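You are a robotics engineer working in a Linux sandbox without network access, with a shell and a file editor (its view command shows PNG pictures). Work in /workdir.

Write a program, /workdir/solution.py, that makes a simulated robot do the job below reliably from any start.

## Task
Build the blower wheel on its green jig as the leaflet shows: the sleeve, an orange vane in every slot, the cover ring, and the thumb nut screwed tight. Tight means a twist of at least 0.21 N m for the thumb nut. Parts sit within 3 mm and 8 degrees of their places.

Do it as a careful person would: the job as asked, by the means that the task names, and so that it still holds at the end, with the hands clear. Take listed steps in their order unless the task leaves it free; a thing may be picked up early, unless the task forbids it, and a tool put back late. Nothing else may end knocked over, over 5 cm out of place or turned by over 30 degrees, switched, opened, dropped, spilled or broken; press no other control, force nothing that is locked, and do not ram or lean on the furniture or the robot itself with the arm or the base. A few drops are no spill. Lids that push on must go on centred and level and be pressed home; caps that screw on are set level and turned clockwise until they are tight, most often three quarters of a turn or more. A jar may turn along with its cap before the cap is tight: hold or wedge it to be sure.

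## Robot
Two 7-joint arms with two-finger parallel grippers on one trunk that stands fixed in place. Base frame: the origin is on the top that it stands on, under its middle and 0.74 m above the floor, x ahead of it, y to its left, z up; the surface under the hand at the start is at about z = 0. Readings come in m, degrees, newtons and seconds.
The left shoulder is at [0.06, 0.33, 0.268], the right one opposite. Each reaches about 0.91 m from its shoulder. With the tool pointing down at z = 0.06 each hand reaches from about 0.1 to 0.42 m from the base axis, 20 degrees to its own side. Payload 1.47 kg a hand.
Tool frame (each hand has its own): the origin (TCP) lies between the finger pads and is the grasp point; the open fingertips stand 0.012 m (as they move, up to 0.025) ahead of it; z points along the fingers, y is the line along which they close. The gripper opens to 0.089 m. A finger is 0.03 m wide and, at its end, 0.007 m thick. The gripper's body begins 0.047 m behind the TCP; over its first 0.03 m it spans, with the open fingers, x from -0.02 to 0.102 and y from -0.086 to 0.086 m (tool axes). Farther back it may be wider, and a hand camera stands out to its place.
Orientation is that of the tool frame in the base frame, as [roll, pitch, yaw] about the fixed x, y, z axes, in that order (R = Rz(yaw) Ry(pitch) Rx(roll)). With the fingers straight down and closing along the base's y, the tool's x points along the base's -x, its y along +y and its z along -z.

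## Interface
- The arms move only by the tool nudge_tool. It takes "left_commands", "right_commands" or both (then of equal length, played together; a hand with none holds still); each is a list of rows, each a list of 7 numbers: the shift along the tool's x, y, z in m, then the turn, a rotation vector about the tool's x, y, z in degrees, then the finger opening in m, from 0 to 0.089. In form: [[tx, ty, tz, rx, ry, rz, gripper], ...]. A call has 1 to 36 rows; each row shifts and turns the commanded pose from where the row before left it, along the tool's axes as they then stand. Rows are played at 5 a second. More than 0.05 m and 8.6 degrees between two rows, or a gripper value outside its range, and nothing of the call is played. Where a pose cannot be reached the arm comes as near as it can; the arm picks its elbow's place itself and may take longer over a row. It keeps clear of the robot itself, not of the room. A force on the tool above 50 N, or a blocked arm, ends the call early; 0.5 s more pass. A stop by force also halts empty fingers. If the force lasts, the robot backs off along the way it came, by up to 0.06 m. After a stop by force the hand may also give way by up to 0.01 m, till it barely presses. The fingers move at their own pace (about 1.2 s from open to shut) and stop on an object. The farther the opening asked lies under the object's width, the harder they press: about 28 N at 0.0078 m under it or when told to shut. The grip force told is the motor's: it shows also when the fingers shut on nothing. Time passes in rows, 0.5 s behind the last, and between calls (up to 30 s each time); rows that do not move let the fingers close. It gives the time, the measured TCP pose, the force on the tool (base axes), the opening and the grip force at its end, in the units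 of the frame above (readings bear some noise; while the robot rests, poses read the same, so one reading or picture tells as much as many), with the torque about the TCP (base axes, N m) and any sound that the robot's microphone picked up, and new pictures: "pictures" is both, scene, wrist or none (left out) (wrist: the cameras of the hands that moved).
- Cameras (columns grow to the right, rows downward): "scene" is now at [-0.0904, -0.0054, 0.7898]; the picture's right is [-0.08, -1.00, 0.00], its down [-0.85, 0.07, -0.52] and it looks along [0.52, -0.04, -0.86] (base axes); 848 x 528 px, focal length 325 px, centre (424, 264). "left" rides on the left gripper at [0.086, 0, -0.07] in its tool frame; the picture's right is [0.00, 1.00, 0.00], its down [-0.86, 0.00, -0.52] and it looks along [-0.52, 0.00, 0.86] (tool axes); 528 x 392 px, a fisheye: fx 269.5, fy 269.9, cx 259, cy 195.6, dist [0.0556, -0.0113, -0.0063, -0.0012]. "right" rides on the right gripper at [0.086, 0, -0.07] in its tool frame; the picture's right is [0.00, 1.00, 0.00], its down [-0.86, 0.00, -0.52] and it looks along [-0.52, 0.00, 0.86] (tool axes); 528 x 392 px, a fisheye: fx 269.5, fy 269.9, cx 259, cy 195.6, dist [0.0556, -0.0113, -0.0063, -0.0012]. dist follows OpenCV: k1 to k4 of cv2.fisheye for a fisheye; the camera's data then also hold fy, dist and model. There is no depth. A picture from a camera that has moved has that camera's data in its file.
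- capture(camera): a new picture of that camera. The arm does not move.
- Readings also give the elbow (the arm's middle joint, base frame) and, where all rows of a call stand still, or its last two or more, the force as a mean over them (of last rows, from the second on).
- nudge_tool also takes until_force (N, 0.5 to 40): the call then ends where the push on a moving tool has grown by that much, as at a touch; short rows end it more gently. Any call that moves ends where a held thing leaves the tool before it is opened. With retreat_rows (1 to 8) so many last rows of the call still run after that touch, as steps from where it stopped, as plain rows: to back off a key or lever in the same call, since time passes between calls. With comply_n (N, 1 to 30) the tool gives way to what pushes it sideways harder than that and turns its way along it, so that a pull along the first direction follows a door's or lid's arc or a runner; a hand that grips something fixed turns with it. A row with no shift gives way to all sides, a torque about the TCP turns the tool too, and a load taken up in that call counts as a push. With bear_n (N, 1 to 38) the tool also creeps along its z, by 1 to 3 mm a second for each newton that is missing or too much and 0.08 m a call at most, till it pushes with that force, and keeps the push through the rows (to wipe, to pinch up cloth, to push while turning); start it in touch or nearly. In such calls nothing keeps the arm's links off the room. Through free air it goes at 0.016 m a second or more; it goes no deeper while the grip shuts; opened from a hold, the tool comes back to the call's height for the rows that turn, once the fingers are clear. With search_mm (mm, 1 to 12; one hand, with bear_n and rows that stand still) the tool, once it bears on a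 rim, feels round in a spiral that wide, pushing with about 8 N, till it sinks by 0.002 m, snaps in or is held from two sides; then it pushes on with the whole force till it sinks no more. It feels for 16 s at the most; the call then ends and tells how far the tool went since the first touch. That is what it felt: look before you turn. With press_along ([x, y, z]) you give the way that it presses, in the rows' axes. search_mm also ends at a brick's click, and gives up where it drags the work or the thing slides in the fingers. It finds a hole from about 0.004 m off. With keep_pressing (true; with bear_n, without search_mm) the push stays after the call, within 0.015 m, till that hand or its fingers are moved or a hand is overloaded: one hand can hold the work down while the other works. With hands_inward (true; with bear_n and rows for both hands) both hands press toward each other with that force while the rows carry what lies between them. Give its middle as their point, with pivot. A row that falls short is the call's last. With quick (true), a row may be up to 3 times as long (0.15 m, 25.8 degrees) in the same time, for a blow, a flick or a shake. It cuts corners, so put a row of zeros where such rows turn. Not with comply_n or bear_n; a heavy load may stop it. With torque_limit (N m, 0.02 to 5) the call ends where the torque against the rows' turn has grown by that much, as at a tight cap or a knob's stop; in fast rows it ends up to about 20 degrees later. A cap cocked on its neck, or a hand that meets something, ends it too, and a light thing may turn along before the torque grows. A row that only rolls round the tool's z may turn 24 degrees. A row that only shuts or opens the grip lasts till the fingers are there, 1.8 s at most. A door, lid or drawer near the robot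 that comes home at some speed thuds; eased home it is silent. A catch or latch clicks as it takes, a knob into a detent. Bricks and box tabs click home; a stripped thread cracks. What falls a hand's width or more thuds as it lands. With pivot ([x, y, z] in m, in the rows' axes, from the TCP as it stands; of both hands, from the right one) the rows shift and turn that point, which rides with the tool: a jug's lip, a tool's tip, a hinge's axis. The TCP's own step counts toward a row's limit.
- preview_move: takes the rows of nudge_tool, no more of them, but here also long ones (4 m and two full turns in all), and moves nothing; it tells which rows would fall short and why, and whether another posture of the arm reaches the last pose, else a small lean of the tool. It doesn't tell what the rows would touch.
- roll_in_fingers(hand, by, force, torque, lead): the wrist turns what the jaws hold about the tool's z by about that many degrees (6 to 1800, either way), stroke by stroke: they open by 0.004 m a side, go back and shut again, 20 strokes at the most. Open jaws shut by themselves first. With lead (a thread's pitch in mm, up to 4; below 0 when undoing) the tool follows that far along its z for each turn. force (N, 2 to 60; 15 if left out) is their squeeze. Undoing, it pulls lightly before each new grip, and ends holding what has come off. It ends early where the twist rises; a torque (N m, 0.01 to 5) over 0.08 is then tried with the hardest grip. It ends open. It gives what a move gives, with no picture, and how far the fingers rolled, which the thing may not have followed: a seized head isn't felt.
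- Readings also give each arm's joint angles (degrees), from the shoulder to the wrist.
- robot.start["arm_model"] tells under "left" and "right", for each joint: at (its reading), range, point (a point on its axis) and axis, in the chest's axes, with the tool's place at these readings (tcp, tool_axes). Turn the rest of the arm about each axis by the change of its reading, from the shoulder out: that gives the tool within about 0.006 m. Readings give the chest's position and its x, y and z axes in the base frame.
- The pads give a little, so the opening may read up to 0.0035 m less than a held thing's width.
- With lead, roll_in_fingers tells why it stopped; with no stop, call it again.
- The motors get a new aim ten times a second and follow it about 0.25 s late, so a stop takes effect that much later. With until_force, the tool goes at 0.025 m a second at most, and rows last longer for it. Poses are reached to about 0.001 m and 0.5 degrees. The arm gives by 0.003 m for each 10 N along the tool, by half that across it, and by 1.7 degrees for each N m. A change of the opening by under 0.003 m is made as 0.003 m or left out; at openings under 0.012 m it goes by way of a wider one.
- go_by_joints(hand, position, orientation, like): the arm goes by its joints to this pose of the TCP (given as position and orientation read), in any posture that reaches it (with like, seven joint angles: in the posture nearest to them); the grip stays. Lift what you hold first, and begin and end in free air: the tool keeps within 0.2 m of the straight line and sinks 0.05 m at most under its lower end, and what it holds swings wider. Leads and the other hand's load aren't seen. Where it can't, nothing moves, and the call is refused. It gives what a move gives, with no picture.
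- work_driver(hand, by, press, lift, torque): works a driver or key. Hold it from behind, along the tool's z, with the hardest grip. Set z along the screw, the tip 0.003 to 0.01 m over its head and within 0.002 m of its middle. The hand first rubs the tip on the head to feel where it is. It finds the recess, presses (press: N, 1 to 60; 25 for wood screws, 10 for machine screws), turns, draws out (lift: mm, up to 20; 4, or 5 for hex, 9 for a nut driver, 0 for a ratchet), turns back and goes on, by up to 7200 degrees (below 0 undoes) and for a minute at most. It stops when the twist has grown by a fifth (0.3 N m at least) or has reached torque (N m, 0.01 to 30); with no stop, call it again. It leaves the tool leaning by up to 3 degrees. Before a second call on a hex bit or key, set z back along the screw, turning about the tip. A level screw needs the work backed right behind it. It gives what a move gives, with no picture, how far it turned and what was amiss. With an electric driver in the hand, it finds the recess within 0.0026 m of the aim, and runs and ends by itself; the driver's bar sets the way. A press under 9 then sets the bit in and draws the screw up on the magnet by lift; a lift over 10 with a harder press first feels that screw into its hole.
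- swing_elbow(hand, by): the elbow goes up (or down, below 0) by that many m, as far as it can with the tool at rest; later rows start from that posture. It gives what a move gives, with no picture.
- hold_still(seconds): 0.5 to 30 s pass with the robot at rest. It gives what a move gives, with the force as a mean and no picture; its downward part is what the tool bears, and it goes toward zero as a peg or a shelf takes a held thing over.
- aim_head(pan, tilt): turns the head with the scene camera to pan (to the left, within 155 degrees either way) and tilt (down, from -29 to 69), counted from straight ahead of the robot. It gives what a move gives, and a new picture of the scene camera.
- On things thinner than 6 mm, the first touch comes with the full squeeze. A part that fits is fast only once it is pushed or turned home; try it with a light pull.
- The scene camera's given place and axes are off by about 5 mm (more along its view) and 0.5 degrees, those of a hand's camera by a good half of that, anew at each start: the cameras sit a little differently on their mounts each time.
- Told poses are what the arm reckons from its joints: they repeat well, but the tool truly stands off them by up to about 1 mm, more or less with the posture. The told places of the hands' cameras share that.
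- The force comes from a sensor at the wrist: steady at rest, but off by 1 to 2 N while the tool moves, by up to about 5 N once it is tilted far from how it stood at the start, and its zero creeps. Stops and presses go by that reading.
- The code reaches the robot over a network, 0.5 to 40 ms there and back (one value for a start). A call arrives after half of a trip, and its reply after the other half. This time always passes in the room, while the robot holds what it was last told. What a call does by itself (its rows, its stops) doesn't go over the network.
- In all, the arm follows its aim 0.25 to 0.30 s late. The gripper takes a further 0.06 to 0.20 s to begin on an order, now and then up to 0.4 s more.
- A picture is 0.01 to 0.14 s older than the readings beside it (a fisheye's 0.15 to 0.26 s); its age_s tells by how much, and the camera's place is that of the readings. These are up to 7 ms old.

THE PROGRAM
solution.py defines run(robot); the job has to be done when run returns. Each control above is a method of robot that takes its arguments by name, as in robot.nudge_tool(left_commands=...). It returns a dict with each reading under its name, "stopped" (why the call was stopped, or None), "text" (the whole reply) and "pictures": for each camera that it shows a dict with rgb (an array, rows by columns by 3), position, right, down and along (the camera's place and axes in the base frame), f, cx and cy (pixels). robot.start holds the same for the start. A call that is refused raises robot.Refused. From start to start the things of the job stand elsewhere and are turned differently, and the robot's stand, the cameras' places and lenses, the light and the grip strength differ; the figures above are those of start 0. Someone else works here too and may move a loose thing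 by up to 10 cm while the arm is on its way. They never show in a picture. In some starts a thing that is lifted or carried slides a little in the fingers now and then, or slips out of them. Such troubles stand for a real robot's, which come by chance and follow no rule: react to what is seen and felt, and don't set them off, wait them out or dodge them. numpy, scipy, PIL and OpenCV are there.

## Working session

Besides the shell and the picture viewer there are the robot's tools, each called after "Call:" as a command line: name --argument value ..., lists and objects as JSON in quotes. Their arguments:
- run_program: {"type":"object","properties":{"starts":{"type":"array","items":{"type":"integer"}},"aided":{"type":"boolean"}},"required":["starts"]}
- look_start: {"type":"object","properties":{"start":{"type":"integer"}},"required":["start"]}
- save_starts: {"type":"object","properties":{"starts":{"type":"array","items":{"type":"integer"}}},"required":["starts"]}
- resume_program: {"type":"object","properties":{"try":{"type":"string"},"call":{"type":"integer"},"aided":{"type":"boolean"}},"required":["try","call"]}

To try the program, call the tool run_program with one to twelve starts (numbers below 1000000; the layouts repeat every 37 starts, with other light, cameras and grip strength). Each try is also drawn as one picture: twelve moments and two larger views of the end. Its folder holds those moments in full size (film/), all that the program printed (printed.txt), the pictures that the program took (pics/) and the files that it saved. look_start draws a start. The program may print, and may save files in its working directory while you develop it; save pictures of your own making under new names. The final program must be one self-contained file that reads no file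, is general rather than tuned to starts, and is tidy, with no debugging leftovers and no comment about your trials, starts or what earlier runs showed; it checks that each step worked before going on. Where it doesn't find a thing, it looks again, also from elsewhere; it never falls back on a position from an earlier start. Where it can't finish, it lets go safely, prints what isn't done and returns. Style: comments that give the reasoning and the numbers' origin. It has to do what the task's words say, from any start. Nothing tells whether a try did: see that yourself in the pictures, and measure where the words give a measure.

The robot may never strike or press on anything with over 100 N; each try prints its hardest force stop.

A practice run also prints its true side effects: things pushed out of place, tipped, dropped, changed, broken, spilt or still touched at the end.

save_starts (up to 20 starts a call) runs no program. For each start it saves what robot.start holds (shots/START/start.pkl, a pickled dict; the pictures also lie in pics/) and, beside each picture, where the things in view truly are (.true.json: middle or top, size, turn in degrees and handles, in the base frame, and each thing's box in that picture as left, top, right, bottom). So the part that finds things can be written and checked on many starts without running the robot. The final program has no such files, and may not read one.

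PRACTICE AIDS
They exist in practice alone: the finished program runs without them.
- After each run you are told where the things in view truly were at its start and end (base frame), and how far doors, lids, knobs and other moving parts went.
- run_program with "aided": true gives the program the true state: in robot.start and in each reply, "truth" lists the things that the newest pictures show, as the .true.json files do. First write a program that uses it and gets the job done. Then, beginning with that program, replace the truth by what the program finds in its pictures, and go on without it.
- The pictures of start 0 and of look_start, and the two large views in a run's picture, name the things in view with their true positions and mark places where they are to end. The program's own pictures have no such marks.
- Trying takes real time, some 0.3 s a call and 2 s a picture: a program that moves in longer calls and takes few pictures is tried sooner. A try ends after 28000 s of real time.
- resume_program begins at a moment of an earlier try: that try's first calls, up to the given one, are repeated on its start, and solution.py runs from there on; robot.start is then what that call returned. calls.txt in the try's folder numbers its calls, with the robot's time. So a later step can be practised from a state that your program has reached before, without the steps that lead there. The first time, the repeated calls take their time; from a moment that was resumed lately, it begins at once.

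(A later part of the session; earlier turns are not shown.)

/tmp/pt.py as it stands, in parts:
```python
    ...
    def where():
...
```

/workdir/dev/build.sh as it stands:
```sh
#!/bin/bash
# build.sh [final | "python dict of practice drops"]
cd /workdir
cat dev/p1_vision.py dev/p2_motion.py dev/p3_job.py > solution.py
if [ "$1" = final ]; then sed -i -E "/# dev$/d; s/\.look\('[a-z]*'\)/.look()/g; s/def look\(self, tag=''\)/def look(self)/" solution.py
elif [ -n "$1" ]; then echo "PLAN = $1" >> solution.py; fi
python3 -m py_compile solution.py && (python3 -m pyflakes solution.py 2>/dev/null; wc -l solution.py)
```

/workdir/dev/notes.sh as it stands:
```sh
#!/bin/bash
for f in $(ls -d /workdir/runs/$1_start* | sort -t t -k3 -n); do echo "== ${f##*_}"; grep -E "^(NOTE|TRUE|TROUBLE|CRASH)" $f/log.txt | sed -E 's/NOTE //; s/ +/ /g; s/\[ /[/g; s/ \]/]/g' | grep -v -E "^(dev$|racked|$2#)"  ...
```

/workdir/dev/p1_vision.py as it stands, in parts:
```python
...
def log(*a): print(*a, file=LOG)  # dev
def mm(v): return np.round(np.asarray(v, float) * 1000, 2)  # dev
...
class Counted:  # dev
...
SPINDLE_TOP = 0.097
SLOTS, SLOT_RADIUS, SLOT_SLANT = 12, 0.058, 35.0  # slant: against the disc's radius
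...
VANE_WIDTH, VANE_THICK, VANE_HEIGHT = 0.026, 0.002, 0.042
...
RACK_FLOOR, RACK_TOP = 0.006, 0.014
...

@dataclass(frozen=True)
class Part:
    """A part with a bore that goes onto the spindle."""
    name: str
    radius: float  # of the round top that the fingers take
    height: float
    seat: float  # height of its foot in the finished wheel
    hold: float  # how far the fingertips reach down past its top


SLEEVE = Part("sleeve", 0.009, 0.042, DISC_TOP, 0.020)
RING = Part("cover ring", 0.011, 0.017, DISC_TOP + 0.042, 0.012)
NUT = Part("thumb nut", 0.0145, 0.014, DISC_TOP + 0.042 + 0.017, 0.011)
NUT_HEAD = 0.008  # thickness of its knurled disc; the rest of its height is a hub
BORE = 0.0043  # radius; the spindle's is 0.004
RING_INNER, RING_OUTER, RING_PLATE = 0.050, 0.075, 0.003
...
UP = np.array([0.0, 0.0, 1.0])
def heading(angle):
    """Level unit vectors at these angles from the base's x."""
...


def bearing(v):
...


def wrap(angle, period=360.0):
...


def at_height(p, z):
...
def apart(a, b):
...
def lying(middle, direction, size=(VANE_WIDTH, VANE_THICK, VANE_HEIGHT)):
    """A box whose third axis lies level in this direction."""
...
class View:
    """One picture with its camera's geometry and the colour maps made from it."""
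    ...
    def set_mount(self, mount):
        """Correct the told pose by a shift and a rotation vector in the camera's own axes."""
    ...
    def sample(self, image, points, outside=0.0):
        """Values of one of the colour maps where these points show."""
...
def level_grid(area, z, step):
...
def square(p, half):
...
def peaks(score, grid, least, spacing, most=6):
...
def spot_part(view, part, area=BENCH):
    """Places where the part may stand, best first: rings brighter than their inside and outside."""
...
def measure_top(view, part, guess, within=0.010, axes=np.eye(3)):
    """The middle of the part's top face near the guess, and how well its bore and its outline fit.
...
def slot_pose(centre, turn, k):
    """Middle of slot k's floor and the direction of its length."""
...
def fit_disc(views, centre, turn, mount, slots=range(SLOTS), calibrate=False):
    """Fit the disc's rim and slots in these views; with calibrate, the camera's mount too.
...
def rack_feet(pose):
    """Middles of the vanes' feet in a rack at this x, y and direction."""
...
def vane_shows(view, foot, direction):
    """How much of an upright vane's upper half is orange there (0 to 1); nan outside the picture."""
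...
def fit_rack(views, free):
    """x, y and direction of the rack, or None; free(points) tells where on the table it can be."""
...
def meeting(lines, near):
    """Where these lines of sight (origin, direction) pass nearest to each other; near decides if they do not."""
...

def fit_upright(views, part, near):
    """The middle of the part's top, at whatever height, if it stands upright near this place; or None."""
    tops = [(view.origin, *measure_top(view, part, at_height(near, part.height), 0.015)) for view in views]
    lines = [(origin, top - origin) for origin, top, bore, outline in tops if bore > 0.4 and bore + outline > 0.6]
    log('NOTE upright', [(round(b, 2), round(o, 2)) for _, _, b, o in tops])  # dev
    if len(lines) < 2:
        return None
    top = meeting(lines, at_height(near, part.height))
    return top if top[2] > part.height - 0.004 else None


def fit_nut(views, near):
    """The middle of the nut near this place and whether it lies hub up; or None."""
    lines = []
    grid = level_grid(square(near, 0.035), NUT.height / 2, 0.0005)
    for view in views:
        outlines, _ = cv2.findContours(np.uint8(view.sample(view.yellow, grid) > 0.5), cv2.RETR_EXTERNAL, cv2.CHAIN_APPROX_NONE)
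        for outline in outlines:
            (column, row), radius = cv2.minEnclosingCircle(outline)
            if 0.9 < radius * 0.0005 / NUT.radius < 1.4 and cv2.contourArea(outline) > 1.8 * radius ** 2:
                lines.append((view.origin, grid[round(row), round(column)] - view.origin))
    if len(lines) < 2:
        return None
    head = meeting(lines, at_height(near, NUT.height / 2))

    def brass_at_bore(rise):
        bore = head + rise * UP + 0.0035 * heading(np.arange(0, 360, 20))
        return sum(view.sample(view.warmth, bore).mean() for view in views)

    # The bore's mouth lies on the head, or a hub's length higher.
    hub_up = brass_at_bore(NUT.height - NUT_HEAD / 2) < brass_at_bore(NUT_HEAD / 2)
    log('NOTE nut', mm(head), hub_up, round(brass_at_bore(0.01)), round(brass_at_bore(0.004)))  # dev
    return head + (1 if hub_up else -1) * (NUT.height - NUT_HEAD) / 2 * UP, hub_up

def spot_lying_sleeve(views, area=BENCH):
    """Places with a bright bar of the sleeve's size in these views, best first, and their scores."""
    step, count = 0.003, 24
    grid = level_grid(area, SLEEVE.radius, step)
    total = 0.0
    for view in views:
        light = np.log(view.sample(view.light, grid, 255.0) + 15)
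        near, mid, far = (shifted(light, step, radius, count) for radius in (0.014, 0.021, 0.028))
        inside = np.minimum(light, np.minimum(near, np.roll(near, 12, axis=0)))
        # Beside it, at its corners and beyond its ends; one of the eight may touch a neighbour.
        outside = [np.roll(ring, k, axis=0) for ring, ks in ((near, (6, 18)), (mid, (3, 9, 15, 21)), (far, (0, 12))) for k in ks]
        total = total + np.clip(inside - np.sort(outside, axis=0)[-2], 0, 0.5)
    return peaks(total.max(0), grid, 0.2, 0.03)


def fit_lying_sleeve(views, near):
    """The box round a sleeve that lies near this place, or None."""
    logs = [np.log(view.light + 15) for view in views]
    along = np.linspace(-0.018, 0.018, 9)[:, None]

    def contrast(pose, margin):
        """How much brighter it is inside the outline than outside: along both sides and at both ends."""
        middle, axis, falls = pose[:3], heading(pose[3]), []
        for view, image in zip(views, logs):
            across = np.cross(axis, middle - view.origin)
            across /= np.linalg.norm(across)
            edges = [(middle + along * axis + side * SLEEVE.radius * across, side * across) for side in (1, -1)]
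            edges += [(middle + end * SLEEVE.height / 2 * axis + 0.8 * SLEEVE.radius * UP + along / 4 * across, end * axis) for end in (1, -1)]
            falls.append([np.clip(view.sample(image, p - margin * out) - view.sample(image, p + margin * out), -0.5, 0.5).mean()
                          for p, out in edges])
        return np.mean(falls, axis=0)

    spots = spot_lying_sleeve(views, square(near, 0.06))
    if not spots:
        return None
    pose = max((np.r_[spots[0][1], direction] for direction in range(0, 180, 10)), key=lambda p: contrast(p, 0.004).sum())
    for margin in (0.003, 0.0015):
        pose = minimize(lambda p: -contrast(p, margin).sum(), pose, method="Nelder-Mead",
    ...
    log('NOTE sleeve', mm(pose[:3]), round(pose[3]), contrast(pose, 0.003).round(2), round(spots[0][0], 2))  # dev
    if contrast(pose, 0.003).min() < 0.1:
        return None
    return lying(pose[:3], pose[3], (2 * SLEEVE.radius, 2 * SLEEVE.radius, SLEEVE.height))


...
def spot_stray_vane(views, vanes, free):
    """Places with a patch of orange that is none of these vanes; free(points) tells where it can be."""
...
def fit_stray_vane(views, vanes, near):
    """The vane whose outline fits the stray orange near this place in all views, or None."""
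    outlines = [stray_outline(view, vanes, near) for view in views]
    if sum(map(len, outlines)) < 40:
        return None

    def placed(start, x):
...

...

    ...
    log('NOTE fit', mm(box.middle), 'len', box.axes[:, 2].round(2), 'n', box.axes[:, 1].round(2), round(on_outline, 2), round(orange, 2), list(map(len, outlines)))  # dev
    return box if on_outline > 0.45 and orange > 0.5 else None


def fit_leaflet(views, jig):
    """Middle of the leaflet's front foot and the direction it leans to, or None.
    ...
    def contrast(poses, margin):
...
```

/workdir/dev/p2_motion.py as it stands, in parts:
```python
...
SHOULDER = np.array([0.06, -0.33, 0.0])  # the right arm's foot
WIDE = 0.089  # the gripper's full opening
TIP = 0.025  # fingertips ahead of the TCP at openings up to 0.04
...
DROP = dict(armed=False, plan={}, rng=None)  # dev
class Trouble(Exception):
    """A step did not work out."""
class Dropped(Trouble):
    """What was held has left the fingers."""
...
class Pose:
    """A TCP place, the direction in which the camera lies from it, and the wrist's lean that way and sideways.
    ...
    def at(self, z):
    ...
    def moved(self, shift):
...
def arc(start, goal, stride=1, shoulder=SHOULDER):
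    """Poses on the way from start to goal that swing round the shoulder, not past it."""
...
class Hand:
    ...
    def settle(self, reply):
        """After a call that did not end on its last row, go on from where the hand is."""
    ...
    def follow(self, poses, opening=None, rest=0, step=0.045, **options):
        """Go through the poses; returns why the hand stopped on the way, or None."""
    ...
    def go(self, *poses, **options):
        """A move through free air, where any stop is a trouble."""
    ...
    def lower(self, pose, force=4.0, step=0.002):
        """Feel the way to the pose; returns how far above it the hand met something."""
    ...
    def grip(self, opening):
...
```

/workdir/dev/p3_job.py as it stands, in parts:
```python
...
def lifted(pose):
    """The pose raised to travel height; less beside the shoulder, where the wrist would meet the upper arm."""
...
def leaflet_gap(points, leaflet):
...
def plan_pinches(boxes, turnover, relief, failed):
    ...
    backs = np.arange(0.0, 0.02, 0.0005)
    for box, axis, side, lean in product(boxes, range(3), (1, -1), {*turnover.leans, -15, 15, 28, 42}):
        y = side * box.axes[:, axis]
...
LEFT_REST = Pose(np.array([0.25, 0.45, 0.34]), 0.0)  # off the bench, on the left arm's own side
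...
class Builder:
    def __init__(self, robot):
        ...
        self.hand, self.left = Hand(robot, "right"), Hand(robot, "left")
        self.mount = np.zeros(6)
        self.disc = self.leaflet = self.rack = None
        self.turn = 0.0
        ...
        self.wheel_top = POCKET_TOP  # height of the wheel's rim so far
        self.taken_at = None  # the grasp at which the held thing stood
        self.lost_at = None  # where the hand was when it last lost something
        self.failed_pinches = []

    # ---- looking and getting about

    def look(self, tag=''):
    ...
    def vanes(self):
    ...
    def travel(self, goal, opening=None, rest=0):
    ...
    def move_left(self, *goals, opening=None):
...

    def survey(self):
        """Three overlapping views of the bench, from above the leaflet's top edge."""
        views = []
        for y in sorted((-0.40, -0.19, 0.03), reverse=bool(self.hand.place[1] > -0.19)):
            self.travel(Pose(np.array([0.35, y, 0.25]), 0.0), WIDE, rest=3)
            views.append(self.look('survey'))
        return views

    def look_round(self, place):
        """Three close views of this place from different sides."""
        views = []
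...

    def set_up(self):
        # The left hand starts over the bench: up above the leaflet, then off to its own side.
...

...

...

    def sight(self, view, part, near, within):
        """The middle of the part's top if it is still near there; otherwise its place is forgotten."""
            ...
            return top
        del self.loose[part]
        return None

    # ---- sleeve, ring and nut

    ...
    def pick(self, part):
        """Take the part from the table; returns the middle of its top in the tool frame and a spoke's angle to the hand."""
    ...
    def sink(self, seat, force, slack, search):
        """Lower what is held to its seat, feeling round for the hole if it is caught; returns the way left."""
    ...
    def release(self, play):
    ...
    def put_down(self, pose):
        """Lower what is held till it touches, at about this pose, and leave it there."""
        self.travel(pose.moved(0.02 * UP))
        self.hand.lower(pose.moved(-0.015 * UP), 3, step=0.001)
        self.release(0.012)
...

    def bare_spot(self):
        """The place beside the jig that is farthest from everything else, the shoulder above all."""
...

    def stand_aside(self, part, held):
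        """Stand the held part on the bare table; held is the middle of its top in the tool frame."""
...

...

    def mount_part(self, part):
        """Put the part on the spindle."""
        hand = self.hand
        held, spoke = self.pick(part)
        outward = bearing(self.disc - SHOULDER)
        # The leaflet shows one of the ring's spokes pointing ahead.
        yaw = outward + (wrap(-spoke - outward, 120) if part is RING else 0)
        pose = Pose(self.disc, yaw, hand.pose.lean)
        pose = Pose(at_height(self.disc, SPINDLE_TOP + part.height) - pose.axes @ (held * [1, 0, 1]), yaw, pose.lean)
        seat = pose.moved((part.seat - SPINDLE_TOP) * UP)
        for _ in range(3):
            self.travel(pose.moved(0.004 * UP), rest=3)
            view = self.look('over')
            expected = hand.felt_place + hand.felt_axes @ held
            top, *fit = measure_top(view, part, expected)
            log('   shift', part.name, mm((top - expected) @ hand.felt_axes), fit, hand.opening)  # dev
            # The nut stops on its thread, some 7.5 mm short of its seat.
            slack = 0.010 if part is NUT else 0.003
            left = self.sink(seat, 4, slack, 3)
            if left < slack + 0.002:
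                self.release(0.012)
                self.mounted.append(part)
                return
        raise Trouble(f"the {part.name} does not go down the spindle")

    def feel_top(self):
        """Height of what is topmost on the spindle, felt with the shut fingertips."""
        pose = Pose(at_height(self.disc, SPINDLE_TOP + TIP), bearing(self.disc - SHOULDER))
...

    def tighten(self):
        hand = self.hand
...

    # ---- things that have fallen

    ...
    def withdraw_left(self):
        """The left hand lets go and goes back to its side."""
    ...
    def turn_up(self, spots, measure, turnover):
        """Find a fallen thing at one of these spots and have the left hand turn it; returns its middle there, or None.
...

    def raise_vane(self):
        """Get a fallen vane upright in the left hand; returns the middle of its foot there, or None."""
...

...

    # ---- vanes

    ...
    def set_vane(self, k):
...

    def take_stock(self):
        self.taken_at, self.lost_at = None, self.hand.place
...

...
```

```bash
cd /workdir; cp dev/p3_job.py dev/p3_job_v3.py; python3 - <<'E'
s=open('dev/p1_vision.py').read()
old=s[s.index('def fit_upright('):s.index('def spot_lying_sleeve(')]
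new='''def fit_upright(views, part, near):
    """The middle of the part's top, at whatever height, if it stands upright near this place; or None."""
    top = at_height(near, part.height)
    # The first round finds the height; in the second, bore and outline must both fit there.
    for judge in (max, min):
        fits = [(view.origin, *measure_top(view, part, top, 0.015)) for view in views]
        lines = [(origin, seen - origin) for origin, seen, *shares in fits if judge(shares) > 0.5]
        log('NOTE upright', [(round(b, 2), round(o, 2)) for _, _, b, o in fits])  # dev
        if len(lines) < 2:
            return None
        top = meeting(lines, top)
    return top if top[2] > part.height - 0.004 else None


def fit_flipped_nut(views, near):
    """Boxes through a nut that lies flat near this place, one for each way to grip it across."""
    lines = []
    grid = level_grid(square(near, 0.035), NUT.height / 2, 0.0005)
    for view in views:
        patches, _ = cv2.findContours(np.uint8(view.sample(view.yellow, grid) > 0.5), cv2.RETR_EXTERNAL, cv2.CHAIN_APPROX_NONE)
        for patch in patches:
            (column, row), radius = cv2.minEnclosingCircle(patch)
            if 0.9 < radius * 0.0005 / NUT.radius < 1.4 and cv2.contourArea(patch) > 1.8 * radius ** 2:
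                lines.append((view.origin, grid[round(row), round(column)] - view.origin))
    if len(lines) < 2:
        return []
    middle = meeting(lines, at_height(near, NUT.height / 2))
    log('NOTE nut', mm(middle))  # dev
    return [lying(middle, direction, (2 * NUT.radius, NUT.height, 0.004)) for direction in range(0, 180, 30)]


'''
s=s.replace(old,new)
s=s.replace("NUT_HEAD = 0.008  # thickness of its knurled disc; the rest of its height is a hub\n","")
s=s.replace('''    """The box round a sleeve that lies near this place, or None."""''','''    """The box round a sleeve that lies near this place, in a list that is empty if there is none."""''')
s=s.replace('''    if not spots:
        return None
    pose = max(''','''    if not spots:
        return []
    pose = max(''')
s=s.replace('''    if contrast(pose, 0.003).min() < 0.1:
        return None
    return lying(pose[:3], pose[3], (2 * SLEEVE.radius, 2 * SLEEVE.radius, SLEEVE.height))''','''    if contrast(pose, 0.003).min() < 0.2 or pose[2] < SLEEVE.radius / 2:
        return []
    return [lying(pose[:3], pose[3], (2 * SLEEVE.radius, 2 * SLEEVE.radius, SLEEVE.height))]''')
s=s.replace('''    """The vane whose outline fits the stray orange near this place in all views, or None."""''','''    """The vane whose outline fits the stray orange near this place, in a list that is empty if there is none."""''')
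s=s.replace('''    if sum(map(len, outlines)) < 40:
        return None''','''    if sum(map(len, outlines)) < 40:
        return []''')
s=s.replace("    return box if on_outline > 0.45 and orange > 0.5 else None","    return [box] if on_outline > 0.45 and orange > 0.5 else []")
s=s.replace("    return peaks(total.max(0), grid, 0.2, 0.03)","    return peaks(total.max(0), grid, 0.3, 0.03, most=12)")
open('dev/p1_vision.py','w').write(s)

s=open('dev/p3_job.py').read()
def cut(a,b,new):
    global s
    i=s.index(a); j=s.index(b,i) if b else len(s); s=s[:i]+new+s[j:]
cut('@dataclass(frozen=True)\nclass Turnover','@dataclass(frozen=True)\nclass Pinch','''@dataclass(frozen=True)
class Turnover:
    """How a fallen thing is taken so that the left hand can get hold of its free end and turn it."""
    grips: tuple  # the axes of its box along which it can be gripped
    leans: tuple  # of the right hand, toward the free end
    edge: float  # how far the right fingers' edge stands from the thing's middle, toward the free end
    turn: float


# Fingertips that stand flat on the table tend to ride over a 2 mm edge; their corners hold it.
VANE_TURNOVER = Turnover((0, 1, 2), (-15, -24), -0.008, 90.0)
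TURNOVERS = {SLEEVE: Turnover((0, 2), (-15, -24), -0.008, 90.0), NUT: Turnover((0,), (0,), 0.004, 180.0)}


''')
s=s.replace("product(boxes, range(3), (1, -1), {*turnover.leans","product(boxes, turnover.grips, (1, -1), {*turnover.leans")
s=s.replace('''        self.taken_at = None  # the grasp at which the held thing stood
''','''        self.refuge = None  # while something is held: the pose at which it can be put down
''').replace('''        self.failed_pinches = []
''','''        self.failed_pinches = []
        self.surveys = 0
''').replace("taken_at","refuge")
cut('    def survey(self):','    def look_round(','''    def survey(self):
        """Three overlapping views of the bench, from above the leaflet's top edge; each time from other places."""
        views, aside = [], (0.0, 0.06, -0.06)[self.surveys % 3]
        self.surveys += 1
        for y in sorted((-0.40, -0.19, 0.03), reverse=bool(self.hand.place[1] > -0.19)):
            self.travel(Pose(np.array([0.35, y + aside, 0.25]), 0.0), WIDE, rest=3)
            views.append(self.look('survey'))
        return views

''')
cut('    def set_up(self):','    def sight(','''    def make_room(self):
        """The left hand starts over the bench and the right beside it: change that, passing above the leaflet."""
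        self.left.go(self.left.pose.moved([-0.03, 0, 0]).at(0.34))
        self.move_left(Pose(np.array([0.34, 0.1, 0.34]), -90.0), LEFT_REST)
        self.scene = View(self.robot.capture(camera="scene")["pictures"]["scene"])
        start = self.hand.pose.at(0.32)
        self.hand.go(start, *arc(start, Pose(np.array([0.35, -0.40, 0.30]), 0.0)))

    def find_kit(self):
        views = self.survey()
        jigs = [jig for jig in map(spot_jig, views + [self.scene]) if jig is not None]
        if not jigs:
            raise Trouble("the green jig is not to be seen")
        jig = np.median(jigs, axis=0)
        self.leaflet = fit_leaflet([self.scene] + views, jig)
        if self.leaflet is None:
            raise Trouble("the leaflet, which the hand must keep clear of, is not to be seen")

        # Views from all round tell the camera's shift; the far ones tell how it is turned.
        near = []
        for yaw in (-70, 10, 90, 170):
            self.travel(Pose(at_height(jig, 0.14) - 0.025 * heading(yaw), yaw), rest=3)
            near.append(self.look('disc'))
        jig = np.median([jig] + [place for place in map(spot_jig, near) if place is not None], axis=0)
        views = near + views
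        self.disc, self.turn, mount, share = fit_disc(views, jig, 0.0, self.mount, calibrate=True)
        log('disc', mm(self.disc), self.turn, mm(mount[:3]), np.degrees(mount[3:]), share)  # dev
        if share < 0.3:
            raise Trouble("the disc's rim is not seen well enough")
        self.mount = mount
        for view in views:
            view.set_mount(mount)
        self.rack = fit_rack(views, lambda p: (leaflet_gap(p, self.leaflet) > 0.01) & (np.linalg.norm(p - self.disc, axis=-1) > 0.09))
        if self.rack is None:
            raise Trouble("the rack of vanes is not to be seen")
        self.racked = [foot for foot in rack_feet(self.rack) if any(vane_shows(view, foot, self.rack[2]) > 0.8 for view in views)]
        log('rack', mm(self.rack[:2]), self.rack[2], len(self.racked))  # dev
        for part in (RING, NUT, SLEEVE):
            taken = [(self.disc, 0.09)] + [(foot, 0.02) for foot in rack_feet(self.rack)]
            taken += [(place, 0.058 if other is RING else 0.02) for other, place in self.loose.items() if part is SLEEVE]
            spots = self.spots(part, views, taken)
            if spots:
                self.loose[part] = spots[0]

    def on_bench(self, place):
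        return apart(place, SHOULDER) > 0.068 and leaflet_gap(at_height(place, 0), self.leaflet) > 0.005

    def spots(self, part, views, taken=()):
        """Places where the part seems to stand, first those that most views agree on; taken lists circles to leave out."""
        found = []
        for view in views:
            for score, place in spot_part(view, part):
                if self.on_bench(place) and all(apart(place, middle) > radius for middle, radius in taken):
                    place, bore, outline = measure_top(view, part, place)
                    found.append((score + bore * outline, place))
        votes = [(sum(s for s, other in found if apart(place, other) < 0.008), score, place) for score, place in found]
        log(part.name, [(round(v, 2), round(s, 2), *mm(p)[:2].round()) for v, s, p in votes])  # dev
        spots = []
        for total, _, place in sorted(votes, key=lambda vote: vote[:2], reverse=True):
            if total > 0.6 and all(apart(place, other) > 0.02 for other in spots):
                spots.append(place)
        return spots

    def locate(self, part):
        """Where the part was last seen; failing that, search the bench for it and stand it up if it has fallen over."""
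        def measure(views, near):
            top = fit_upright(views, part, near)
            log('TRUE', TRUE(self, part.name))  # dev
            if top is not None:
                self.loose[part] = top
                spots.clear()
                return []
            return fit_lying_sleeve(views, near) if part is SLEEVE else fit_flipped_nut(views, near) if part is NUT else []

        if part not in self.loose:
            views = self.survey()
            spots = self.spots(part, views)[:4]
            if part is SLEEVE:
                spots += [place for _, place in spot_lying_sleeve(views) if self.on_bench(place)][:4]
            if self.lost_at is not None:
                spots.sort(key=lambda spot: apart(spot, self.lost_at))
            log('NOTE spots', [mm(s[:2]).round().tolist() for s in spots])  # dev
            middle = self.turn_up(spots, measure, TURNOVERS.get(part))
            if middle is not None:
                self.stand_aside(part, self.take_from_left(part, middle))
        if part not in self.loose:
            raise Trouble(f"the {part.name} cannot be found or reached")
        self.lost_at = None
        return self.loose[part]

''')
s=s.replace('''        del self.loose[part]
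        return None

    # ---- sleeve''','''        self.lost_at = self.loose.pop(part)
        return None

    # ---- sleeve''')
s=s.replace("        self.mount = np.zeros(6)\n        self.disc = self.leaflet = self.rack = None","        self.mount = np.zeros(6)\n        self.scene = self.disc = self.leaflet = self.rack = None")
s=s.replace("# where the hand was when it last lost something","# where something that is now missing was last known to be")
cut('    def mount_part(self, part):','    def feel_top(','''    def mount_part(self, part):
        """Put the part on the spindle."""
        hand = self.hand
        held, spoke = self.pick(part)
        outward = bearing(self.disc - SHOULDER)
        # The leaflet shows one of the ring's spokes pointing ahead.
        yaw = outward + (wrap(-spoke - outward, 120) if part is RING else 0)
        seat = Pose(at_height(self.disc, part.seat + part.height), yaw, hand.pose.lean)
        seat = seat.moved(-seat.axes @ (held * [1, 0, 1]))
        # The nut stops on its thread, some 7.5 mm short of its seat.
        slack = 0.010 if part is NUT else 0.003
        for search in (3, 5):
            self.travel(seat.moved((SPINDLE_TOP + 0.018 - part.seat) * UP), rest=3)
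            view = self.look('over')
            expected = hand.felt_place + hand.felt_axes @ held
            top, *fit = measure_top(view, part, expected, 0.016)
            # A part slides straight down, so it is where the line of sight meets that line.
            slid = expected[2] - meeting([(view.origin, top - view.origin), (expected, UP)], expected)[2]
            log('   shift', part.name, mm((top - expected) @ hand.felt_axes), fit, hand.opening, 'slid', mm(slid))  # dev
            slid = slid if slid > 0.0025 and max(fit) > 0.4 else 0.0
            if self.sink(seat.moved(slid * UP), 4, slack, search) < slack + 0.002:
                self.release(0.012)
                self.mounted.append(part)
                return
        raise Trouble(f"the {part.name} does not go down the spindle")

''')
cut('    def tighten(self):','    # ---- things that have fallen','''    def screw_on_nut(self):
        """The nut's height tells where to grip it, and in the end that the whole stack is seated."""
        hand = self.hand
        if NUT not in self.mounted:
            self.mount_part(NUT)
        tight = False
        for _ in range(8):
            top = self.feel_top()
            if tight and top < NUT.seat + NUT.height + 0.002:
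                return
            hand.grip(2 * NUT.radius + 0.016)
            hand.lower(hand.pose.at(top - 0.009 + TIP))
            hand.grip(0.0)
            if hand.opening < NUT.radius:
                self.mounted.remove(NUT)
                raise Dropped("the thumb nut is not on the spindle")
            # A nut that is tight while it stands high has jammed on its way, and is backed off first.
            # The twist asked is half as much again as the job's 0.21 N m; the thread is M8 x 1.25.
            way = {"by": -360, "lead": -1.25} if tight else {"by": 1800, "lead": 1.25}
            reply = self.robot.roll_in_fingers(hand="right", force=25, torque=0.32, **way)
            hand.settle(reply)
            hand.asked = hand.opening
            log('NOTE rolled', reply['stopped'], reply.get('fingers rolled'), hand.opening)  # dev
            tight = not tight and "torque asked for" in (reply["stopped"] or "")
        raise Trouble("the thumb nut does not come tight")

''')
cut('    def raise_vane(self):','    # ---- vanes','''    def take_from_left(self, part, middle):
        """Take the upright part from the left hand; returns the middle of its top in the tool frame."""
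        hand = self.hand
        top = middle + part.height / 2 * UP
        # The left hand has the sleeve's lower end, but the nut's near side.
        grasp = Pose(top + [0.011, 0, TIP - 0.009], 0.0) if part is NUT else Pose(top + [0, 0, TIP - 0.013], -90.0)
        self.travel(grasp.moved(0.025 * UP), 2 * part.radius + 0.014)
        hand.lower(grasp, step=0.004)
        hand.grip(0.0)
        log('NOTE regrip', hand.opening, hand.force)  # dev
        if abs(hand.opening - 2 * part.radius) > 0.004:
            raise Dropped(f"the {part.name} is not where the left hand should have it")
        self.refuge = self.over_bare_spot()
        self.withdraw_left()
        return (top - hand.felt_place) @ hand.felt_axes * [1, 0, 1]

    def raise_vane(self):
        """Get a fallen vane upright in the left hand; returns the middle of its foot there, or None."""
        def measure(views, near):
            log('TRUE', TRUE(self, 'vane'))  # dev
            return fit_stray_vane(views, self.vanes(), near)

        spots = spot_stray_vane(self.survey(), self.vanes(), lambda p: leaflet_gap(p, self.leaflet) > 0.005)
        spots.sort(key=lambda spot: apart(spot, self.rack if self.lost_at is None else self.lost_at))
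        log('NOTE spots', [mm(s[:2]).round().tolist() for s in spots])  # dev
        middle = self.turn_up(spots, measure, VANE_TURNOVER)
        return None if middle is None else middle - VANE_HEIGHT / 2 * UP

''')
s=s.replace('''    def stand_aside(self''','''    def over_bare_spot(self):
        """A pose from which anything held can be lowered to the table by feel."""
        spot = self.bare_spot()
        return Pose(at_height(spot, TIP + 0.015), bearing(spot - SHOULDER))

    def stand_aside(self''')
s=s.replace('''        self.travel(pose.moved(0.02 * UP))
        self.hand.lower(pose.moved(-0.015 * UP), 3, step=0.001)''','''        self.travel(pose.moved(0.025 * UP))
        self.hand.lower(pose.moved(-0.015 * UP), 3, step=0.001)''')
s=s.replace('''        self.refuge = grasp
        held = (foot - hand.felt_place)''','''        self.refuge = grasp if foot[2] < RACK_TOP else self.over_bare_spot()
        held = (foot - hand.felt_place)''')
cut('    def take_stock(self):','',"""    def count_vanes(self, place, seats, known):
        \"\"\"Which of these seats (foot, direction) round this place hold a vane; known tells which did before.\"\"\"
        views = self.look_round(place)
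        shares = np.array([[vane_shows(view, *seat) for view in views] for seat in seats])
        log('   count', np.round(shares, 1).tolist())  # dev
        # One view may be blocked, and a vane that lies across an empty seat looks like one in it.
        return np.where(known, np.nanmedian(shares, axis=1) > 0.3, np.nanmean(shares, axis=1) > 0.88)

    def count_wheel(self):
        seats = [slot_pose(self.disc, self.turn, k) for k in range(SLOTS)]
        self.filled = list(np.flatnonzero(self.count_vanes(self.disc, seats, np.isin(range(SLOTS), self.filled))))

    def set_vanes(self):
        if self.lost_at is not None:
            feet = rack_feet(self.rack)
            known = [any(apart(foot, other) < 0.001 for other in self.racked) for foot in feet]
            self.racked = list(feet[self.count_vanes(self.rack, [(foot, self.rack[2]) for foot in feet], known)])
            self.count_wheel()
            log('NOTE racked', len(self.racked), 'filled', len(self.filled))  # dev
        # Beginning with the slot on the rack's side.
        for k in np.roll(range(SLOTS), 3):
            if k not in self.filled:
                self.set_vane(k)
        self.count_wheel()
        if len(self.filled) < SLOTS:
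            raise Trouble("a slot is empty")

    # ---- when something goes wrong

    def let_go(self, trouble):
        \"\"\"Put down what is still held, and get both hands clear.\"\"\"
        self.lost_at = self.hand.place
        if self.refuge and not isinstance(trouble, Dropped):
            self.lost_at = self.refuge.place
            self.put_down(self.refuge)
        self.refuge = None
        self.hand.grip(min(self.hand.opening + 0.008, WIDE))
        self.hand.go(lifted(self.hand.pose))
        self.withdraw_left()

    def repeat(self, step, *args):
        \"\"\"Try a step till it works; returns what went wrong last if it never does.\"\"\"
        for _ in range(8):
            try:
                return step(*args)
            except (Trouble, self.robot.Refused) as error:
                trouble = error
                print(f"Trouble: {trouble}.")
                log('TROUBLE', trouble)  # dev
            try:
                self.let_go(trouble)
            except (Trouble, self.robot.Refused) as error:
                print(f"Trouble in letting go: {error}.")
                log('TROUBLE letting go', error)  # dev
        return trouble


def TRUE(b, name):  # dev
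    return [(mm(t['centre']).tolist(), t['yaw'], t['tilt']) for t in (LAST[0] or []) if name in t['name'] and (t['tilt'] > 4 or name != 'vane')]  # dev
def run(robot):
    robot = Counted(robot)  # dev
    DROP['rng'] = np.random.default_rng(int(robot.start['pictures']['scene']['rgb'].sum())); DROP['plan'] = dict(PLAN)  # dev
    builder = Builder(robot)
    steps = [("clearing the bench", builder.make_room),
             ("finding the kit", builder.find_kit),
             ("setting the sleeve", builder.mount_part, SLEEVE),
             ("keeping the nut in reach", builder.free_nut),
             ("setting the vanes", builder.set_vanes),
             ("setting the cover ring", builder.mount_part, RING),
             ("screwing the thumb nut tight", builder.screw_on_nut)]
    for index, (_, *step) in enumerate(steps):
        trouble = builder.repeat(*step)
        if trouble:
            print(f"Given up because {trouble}. Not done: {', '.join(name for name, *_ in steps[index:])}.")
            break
    else:
        print("The wheel is built and the thumb nut is tight.")
        log('NOTE DONE')  # dev
    builder.hand.follow([builder.hand.pose.at(max(builder.hand.place[2], 0.2))])
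    builder.look('end')  # dev
PLAN = {}  # dev
""")
open('dev/p3_job.py','w').write(s)
E
dev/build.sh; grep -h "^disc" runs/0{17,23,31}_*/log.txt | awk '{print $NF}' | sort -n | sed -n '1,3p;$p'; grep -h "^leaflet" runs/0{17,23,31}_*/log.txt | awk '{print $NF}' | sort -n | sed -n '1,3p;$p'; sed -n '/def turn_up/,/return None/p' dev/p3_job.py
```

```text
1625 solution.py
0.6773809523809524
0.6869047619047619
0.6964285714285714
0.805952380952381
1.0036650896072388
1.0078643560409546
1.032646656036377
1.6219332218170166
    def turn_up(self, spots, measure, turnover):
        """Find a fallen thing at one of these spots and have the left hand turn it; returns its middle there, or None.

        Where it lies askew or hemmed in, it is first taken anyhow and laid on the bare table.
        """
        for _ in range(12):
            if not spots:
                break
            views = self.look_round(spots[0])
            boxes = measure(views, spots.pop(0))
            if not boxes:
                continue
            pinch = self.reach_round(boxes, views, turnover)
            if pinch is None:
                break
            try:
                held = self.lift_pinched(pinch)
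            except Dropped:
                log('NOTE pinch failed', self.hand.opening)  # dev
                self.failed_pinches.append((pinch.axis, pinch.lean))
                self.hand.grip(pinch.opening)
                self.refuge, spots = None, [pinch.box.middle]
                continue
            if pinch.ready:
                return self.pass_to_left(held, pinch.lean, turnover.turn)
            spots = [self.lay_flat(held)]
        return None
```

Call:
run_program --starts '[26]' --aided true

```text
start 26: the program ran to its end; ended at 710 s after 276 calls; force stops 0; side effects: none; picture: runs/032_start26/film.png
truly, at the start (base frame, m): orange vane middle [0.234, -0.263, 0.027], turned 0.0 degrees; orange vane middle [0.234, -0.301, 0.027], turned 0.0 degrees; orange vane middle [0.234, -0.339, 0.027], turned 0.0 degrees; orange vane middle [0.234, -0.377, 0.027], turned 0.0 degrees; orange vane middle [0.29, -0.263, 0.027], turned 0.0 degrees; orange vane middle [0.29, -0.301, 0.027], turned 0.0 degrees; orange vane middle [0.29, -0.339, 0.027], turned 0.0 degrees; orange vane middle [0.29, -0.377, 0.027], turned 0.0 degrees; orange vane middle [0.346, -0.263, 0.027], turned 0.0 degrees; orange vane middle [0.346, -0.301, 0.027], turned 0.0 degrees; orange vane middle [0.346, -0.339, 0.027], turned 0.0 degrees; orange vane middle [0.346, -0.377, 0.027], turned 0.0 degrees; spacer sleeve middle [0.417, -0.31, 0.021], turned -24.0 degrees; cover ring middle [0.268, 0.072, 0.009], turned 74.0 degrees; thumb nut middle [0.409, 0.092, 0.007], turned -60.0 degrees; leaflet middle [0.569, -0.125, 0.133], turned -90.0 degrees
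truly, at the end (base frame, m): orange vane middle [0.273, -0.183, 0.046], turned -57.0 degrees; orange vane middle [0.277, -0.067, 0.046], turned 123.0 degrees; orange vane middle [0.306, -0.076, 0.046], turned 93.0 degrees; orange vane middle [0.226, -0.094, 0.046], turned 3.0 degrees; orange vane middle [0.326, -0.098, 0.046], turned 63.0 degrees; orange vane middle [0.324, -0.156, 0.046], turned 3.0 degrees; orange vane middle [0.302, -0.176, 0.046], turned -27.0 degrees; orange vane middle [0.333, -0.127, 0.046], turned 33.0 degrees; orange vane middle [0.244, -0.174, 0.046], turned 93.0 degrees; orange vane middle [0.217, -0.123, 0.046], turned 33.0 degrees; orange vane middle [0.248, -0.074, 0.046], turned -27.0 degrees; orange vane middle [0.224, -0.152, 0.046], turned 63.0 degrees; spacer sleeve middle [0.275, -0.125, 0.046], turned 62.0 degrees; cover ring middle [0.275, -0.125, 0.075], turned 34.0 degrees; thumb nut middle [0.275, -0.125, 0.091], turned -89.0 degrees; wheel disc middle [0.275, -0.125, 0.053], turned -92.0 degrees
The wheel is built and the thumb nut is tight.
```

```bash
cd /workdir; dev/notes.sh 032 "vise|spots" 170 100; grep -E "count|shift" runs/032_start26/log.txt | cut -c1-250; dev/build.sh "{'sleeve':1,'thumb nut':1,'cover ring':1}"
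```

```text
== start26
top 104.4
rolled None 1100.0 0.0444
top 100.7
rolled None 1100.0 0.0428
top 96.9
rolled the twist at the wrist rose to the torque asked for 686.0 0.0432
top 96.8
DONE
   shift sleeve [-0.2  -0.74 -0.  ] [1.0, 0.7666666666666667] 0.0168 slid -0.2
   count [[1.0, 1.0, 0.8], [1.0, 1.0, 0.9], [1.0, 0.7, 0.8], [0.9, 1.0, 0.8], [0.3, 0.6, 1.0], [1.0, 0.1, 1.0], [0.9, 0.3, 1.0], [1.0, 0.9, 1.0], [1.0, 1.0, 0.7], [0.2, 0.9, 0.5], [0.7, 1.0, 0.7], [1.0, 1.0, 0.4]]
   shift cover ring [-0.31 -0.03  0.  ] [1.0, 0.5333333333333333] 0.0212 slid -0.29
   shift thumb nut [-0.3   0.01  0.  ] [1.0, 0.7666666666666667] 0.0288 slid -0.28
1626 solution.py
```

```bash
cd /workdir; python3 - <<'E'
s=open('dev/p3_job.py').read()
s=s.replace("return np.where(known, np.nanmedian(shares, axis=1) > 0.3, np.nanmean(shares, axis=1) > 0.88)","return np.nanmean(shares, axis=1) > np.where(known, 0.34, 0.88)")
s=s.replace("# One view may be blocked, and a vane that lies across an empty seat looks like one in it.","# A vane seen edge on hardly shows, and one that lies across an empty seat looks much like one in it.")
s=s.replace("top < NUT.seat + NUT.height + 0.002","top < NUT.seat + NUT.height + 0.001")
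open('dev/p3_job.py','w').write(s)
E
dev/build.sh "{'sleeve':1,'thumb nut':1,'cover ring':1}"; python3 - <<'E'
import pickle,glob
for r in sorted(glob.glob('/workdir/runs/01[5-7]_*')+glob.glob('/workdir/runs/032_*')):
    ms=sorted(glob.glob(r+'/m[0-9]*.pkl'))
    if not ms: continue
    out=[]
    for m in ms[-6:]:
        d=pickle.load(open(m,'rb'))
        for t in d['truth'] or []:
            if 'cover' in t['name'] and t['centre'][2]>0.07: out.append((d['tag'],round((t['yaw']-30+60)%120-60,1)))
    if out: print(r[-12:],out)
E
```

```text
1626 solution.py
s/016_start9 [('over', 0.0), ('survey', 0.0), ('survey', 0.0), ('survey', 0.0), ('end', 0.0)]
s/017_start1 [('over', 0.0), ('hover', 0.0), ('down', 0.0), ('over', 0.0), ('end', 1.0)]
/017_start11 [('over', 0.0), ('hover', 0.0), ('down', 0.0), ('over', 0.0), ('end', -1.0)]
/017_start15 [('over', 0.0), ('hover', 0.0), ('down', 0.0), ('over', 0.0), ('end', -1.0)]
/017_start17 [('over', -2.0), ('hover', -2.0), ('down', -2.0), ('over', -2.0), ('end', -3.0)]
/017_start18 [('over', 1.0), ('hover', 1.0), ('down', 1.0), ('over', 1.0), ('end', 1.0)]
/017_start19 [('over', 4.0), ('hover', 4.0), ('down', 4.0), ('over', 4.0), ('end', 5.0)]
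/017_start20 [('over', 0.0), ('hover', -1.0), ('down', -1.0), ('over', -1.0), ('end', 0.0)]
s/017_start8 [('over', 0.0), ('hover', 0.0), ('down', 0.0), ('over', 0.0), ('end', 0.0)]
/032_start26 [('over', 0.0), ('hover', 7.0), ('down', 7.0), ('over', 7.0), ('end', 4.0)]
```

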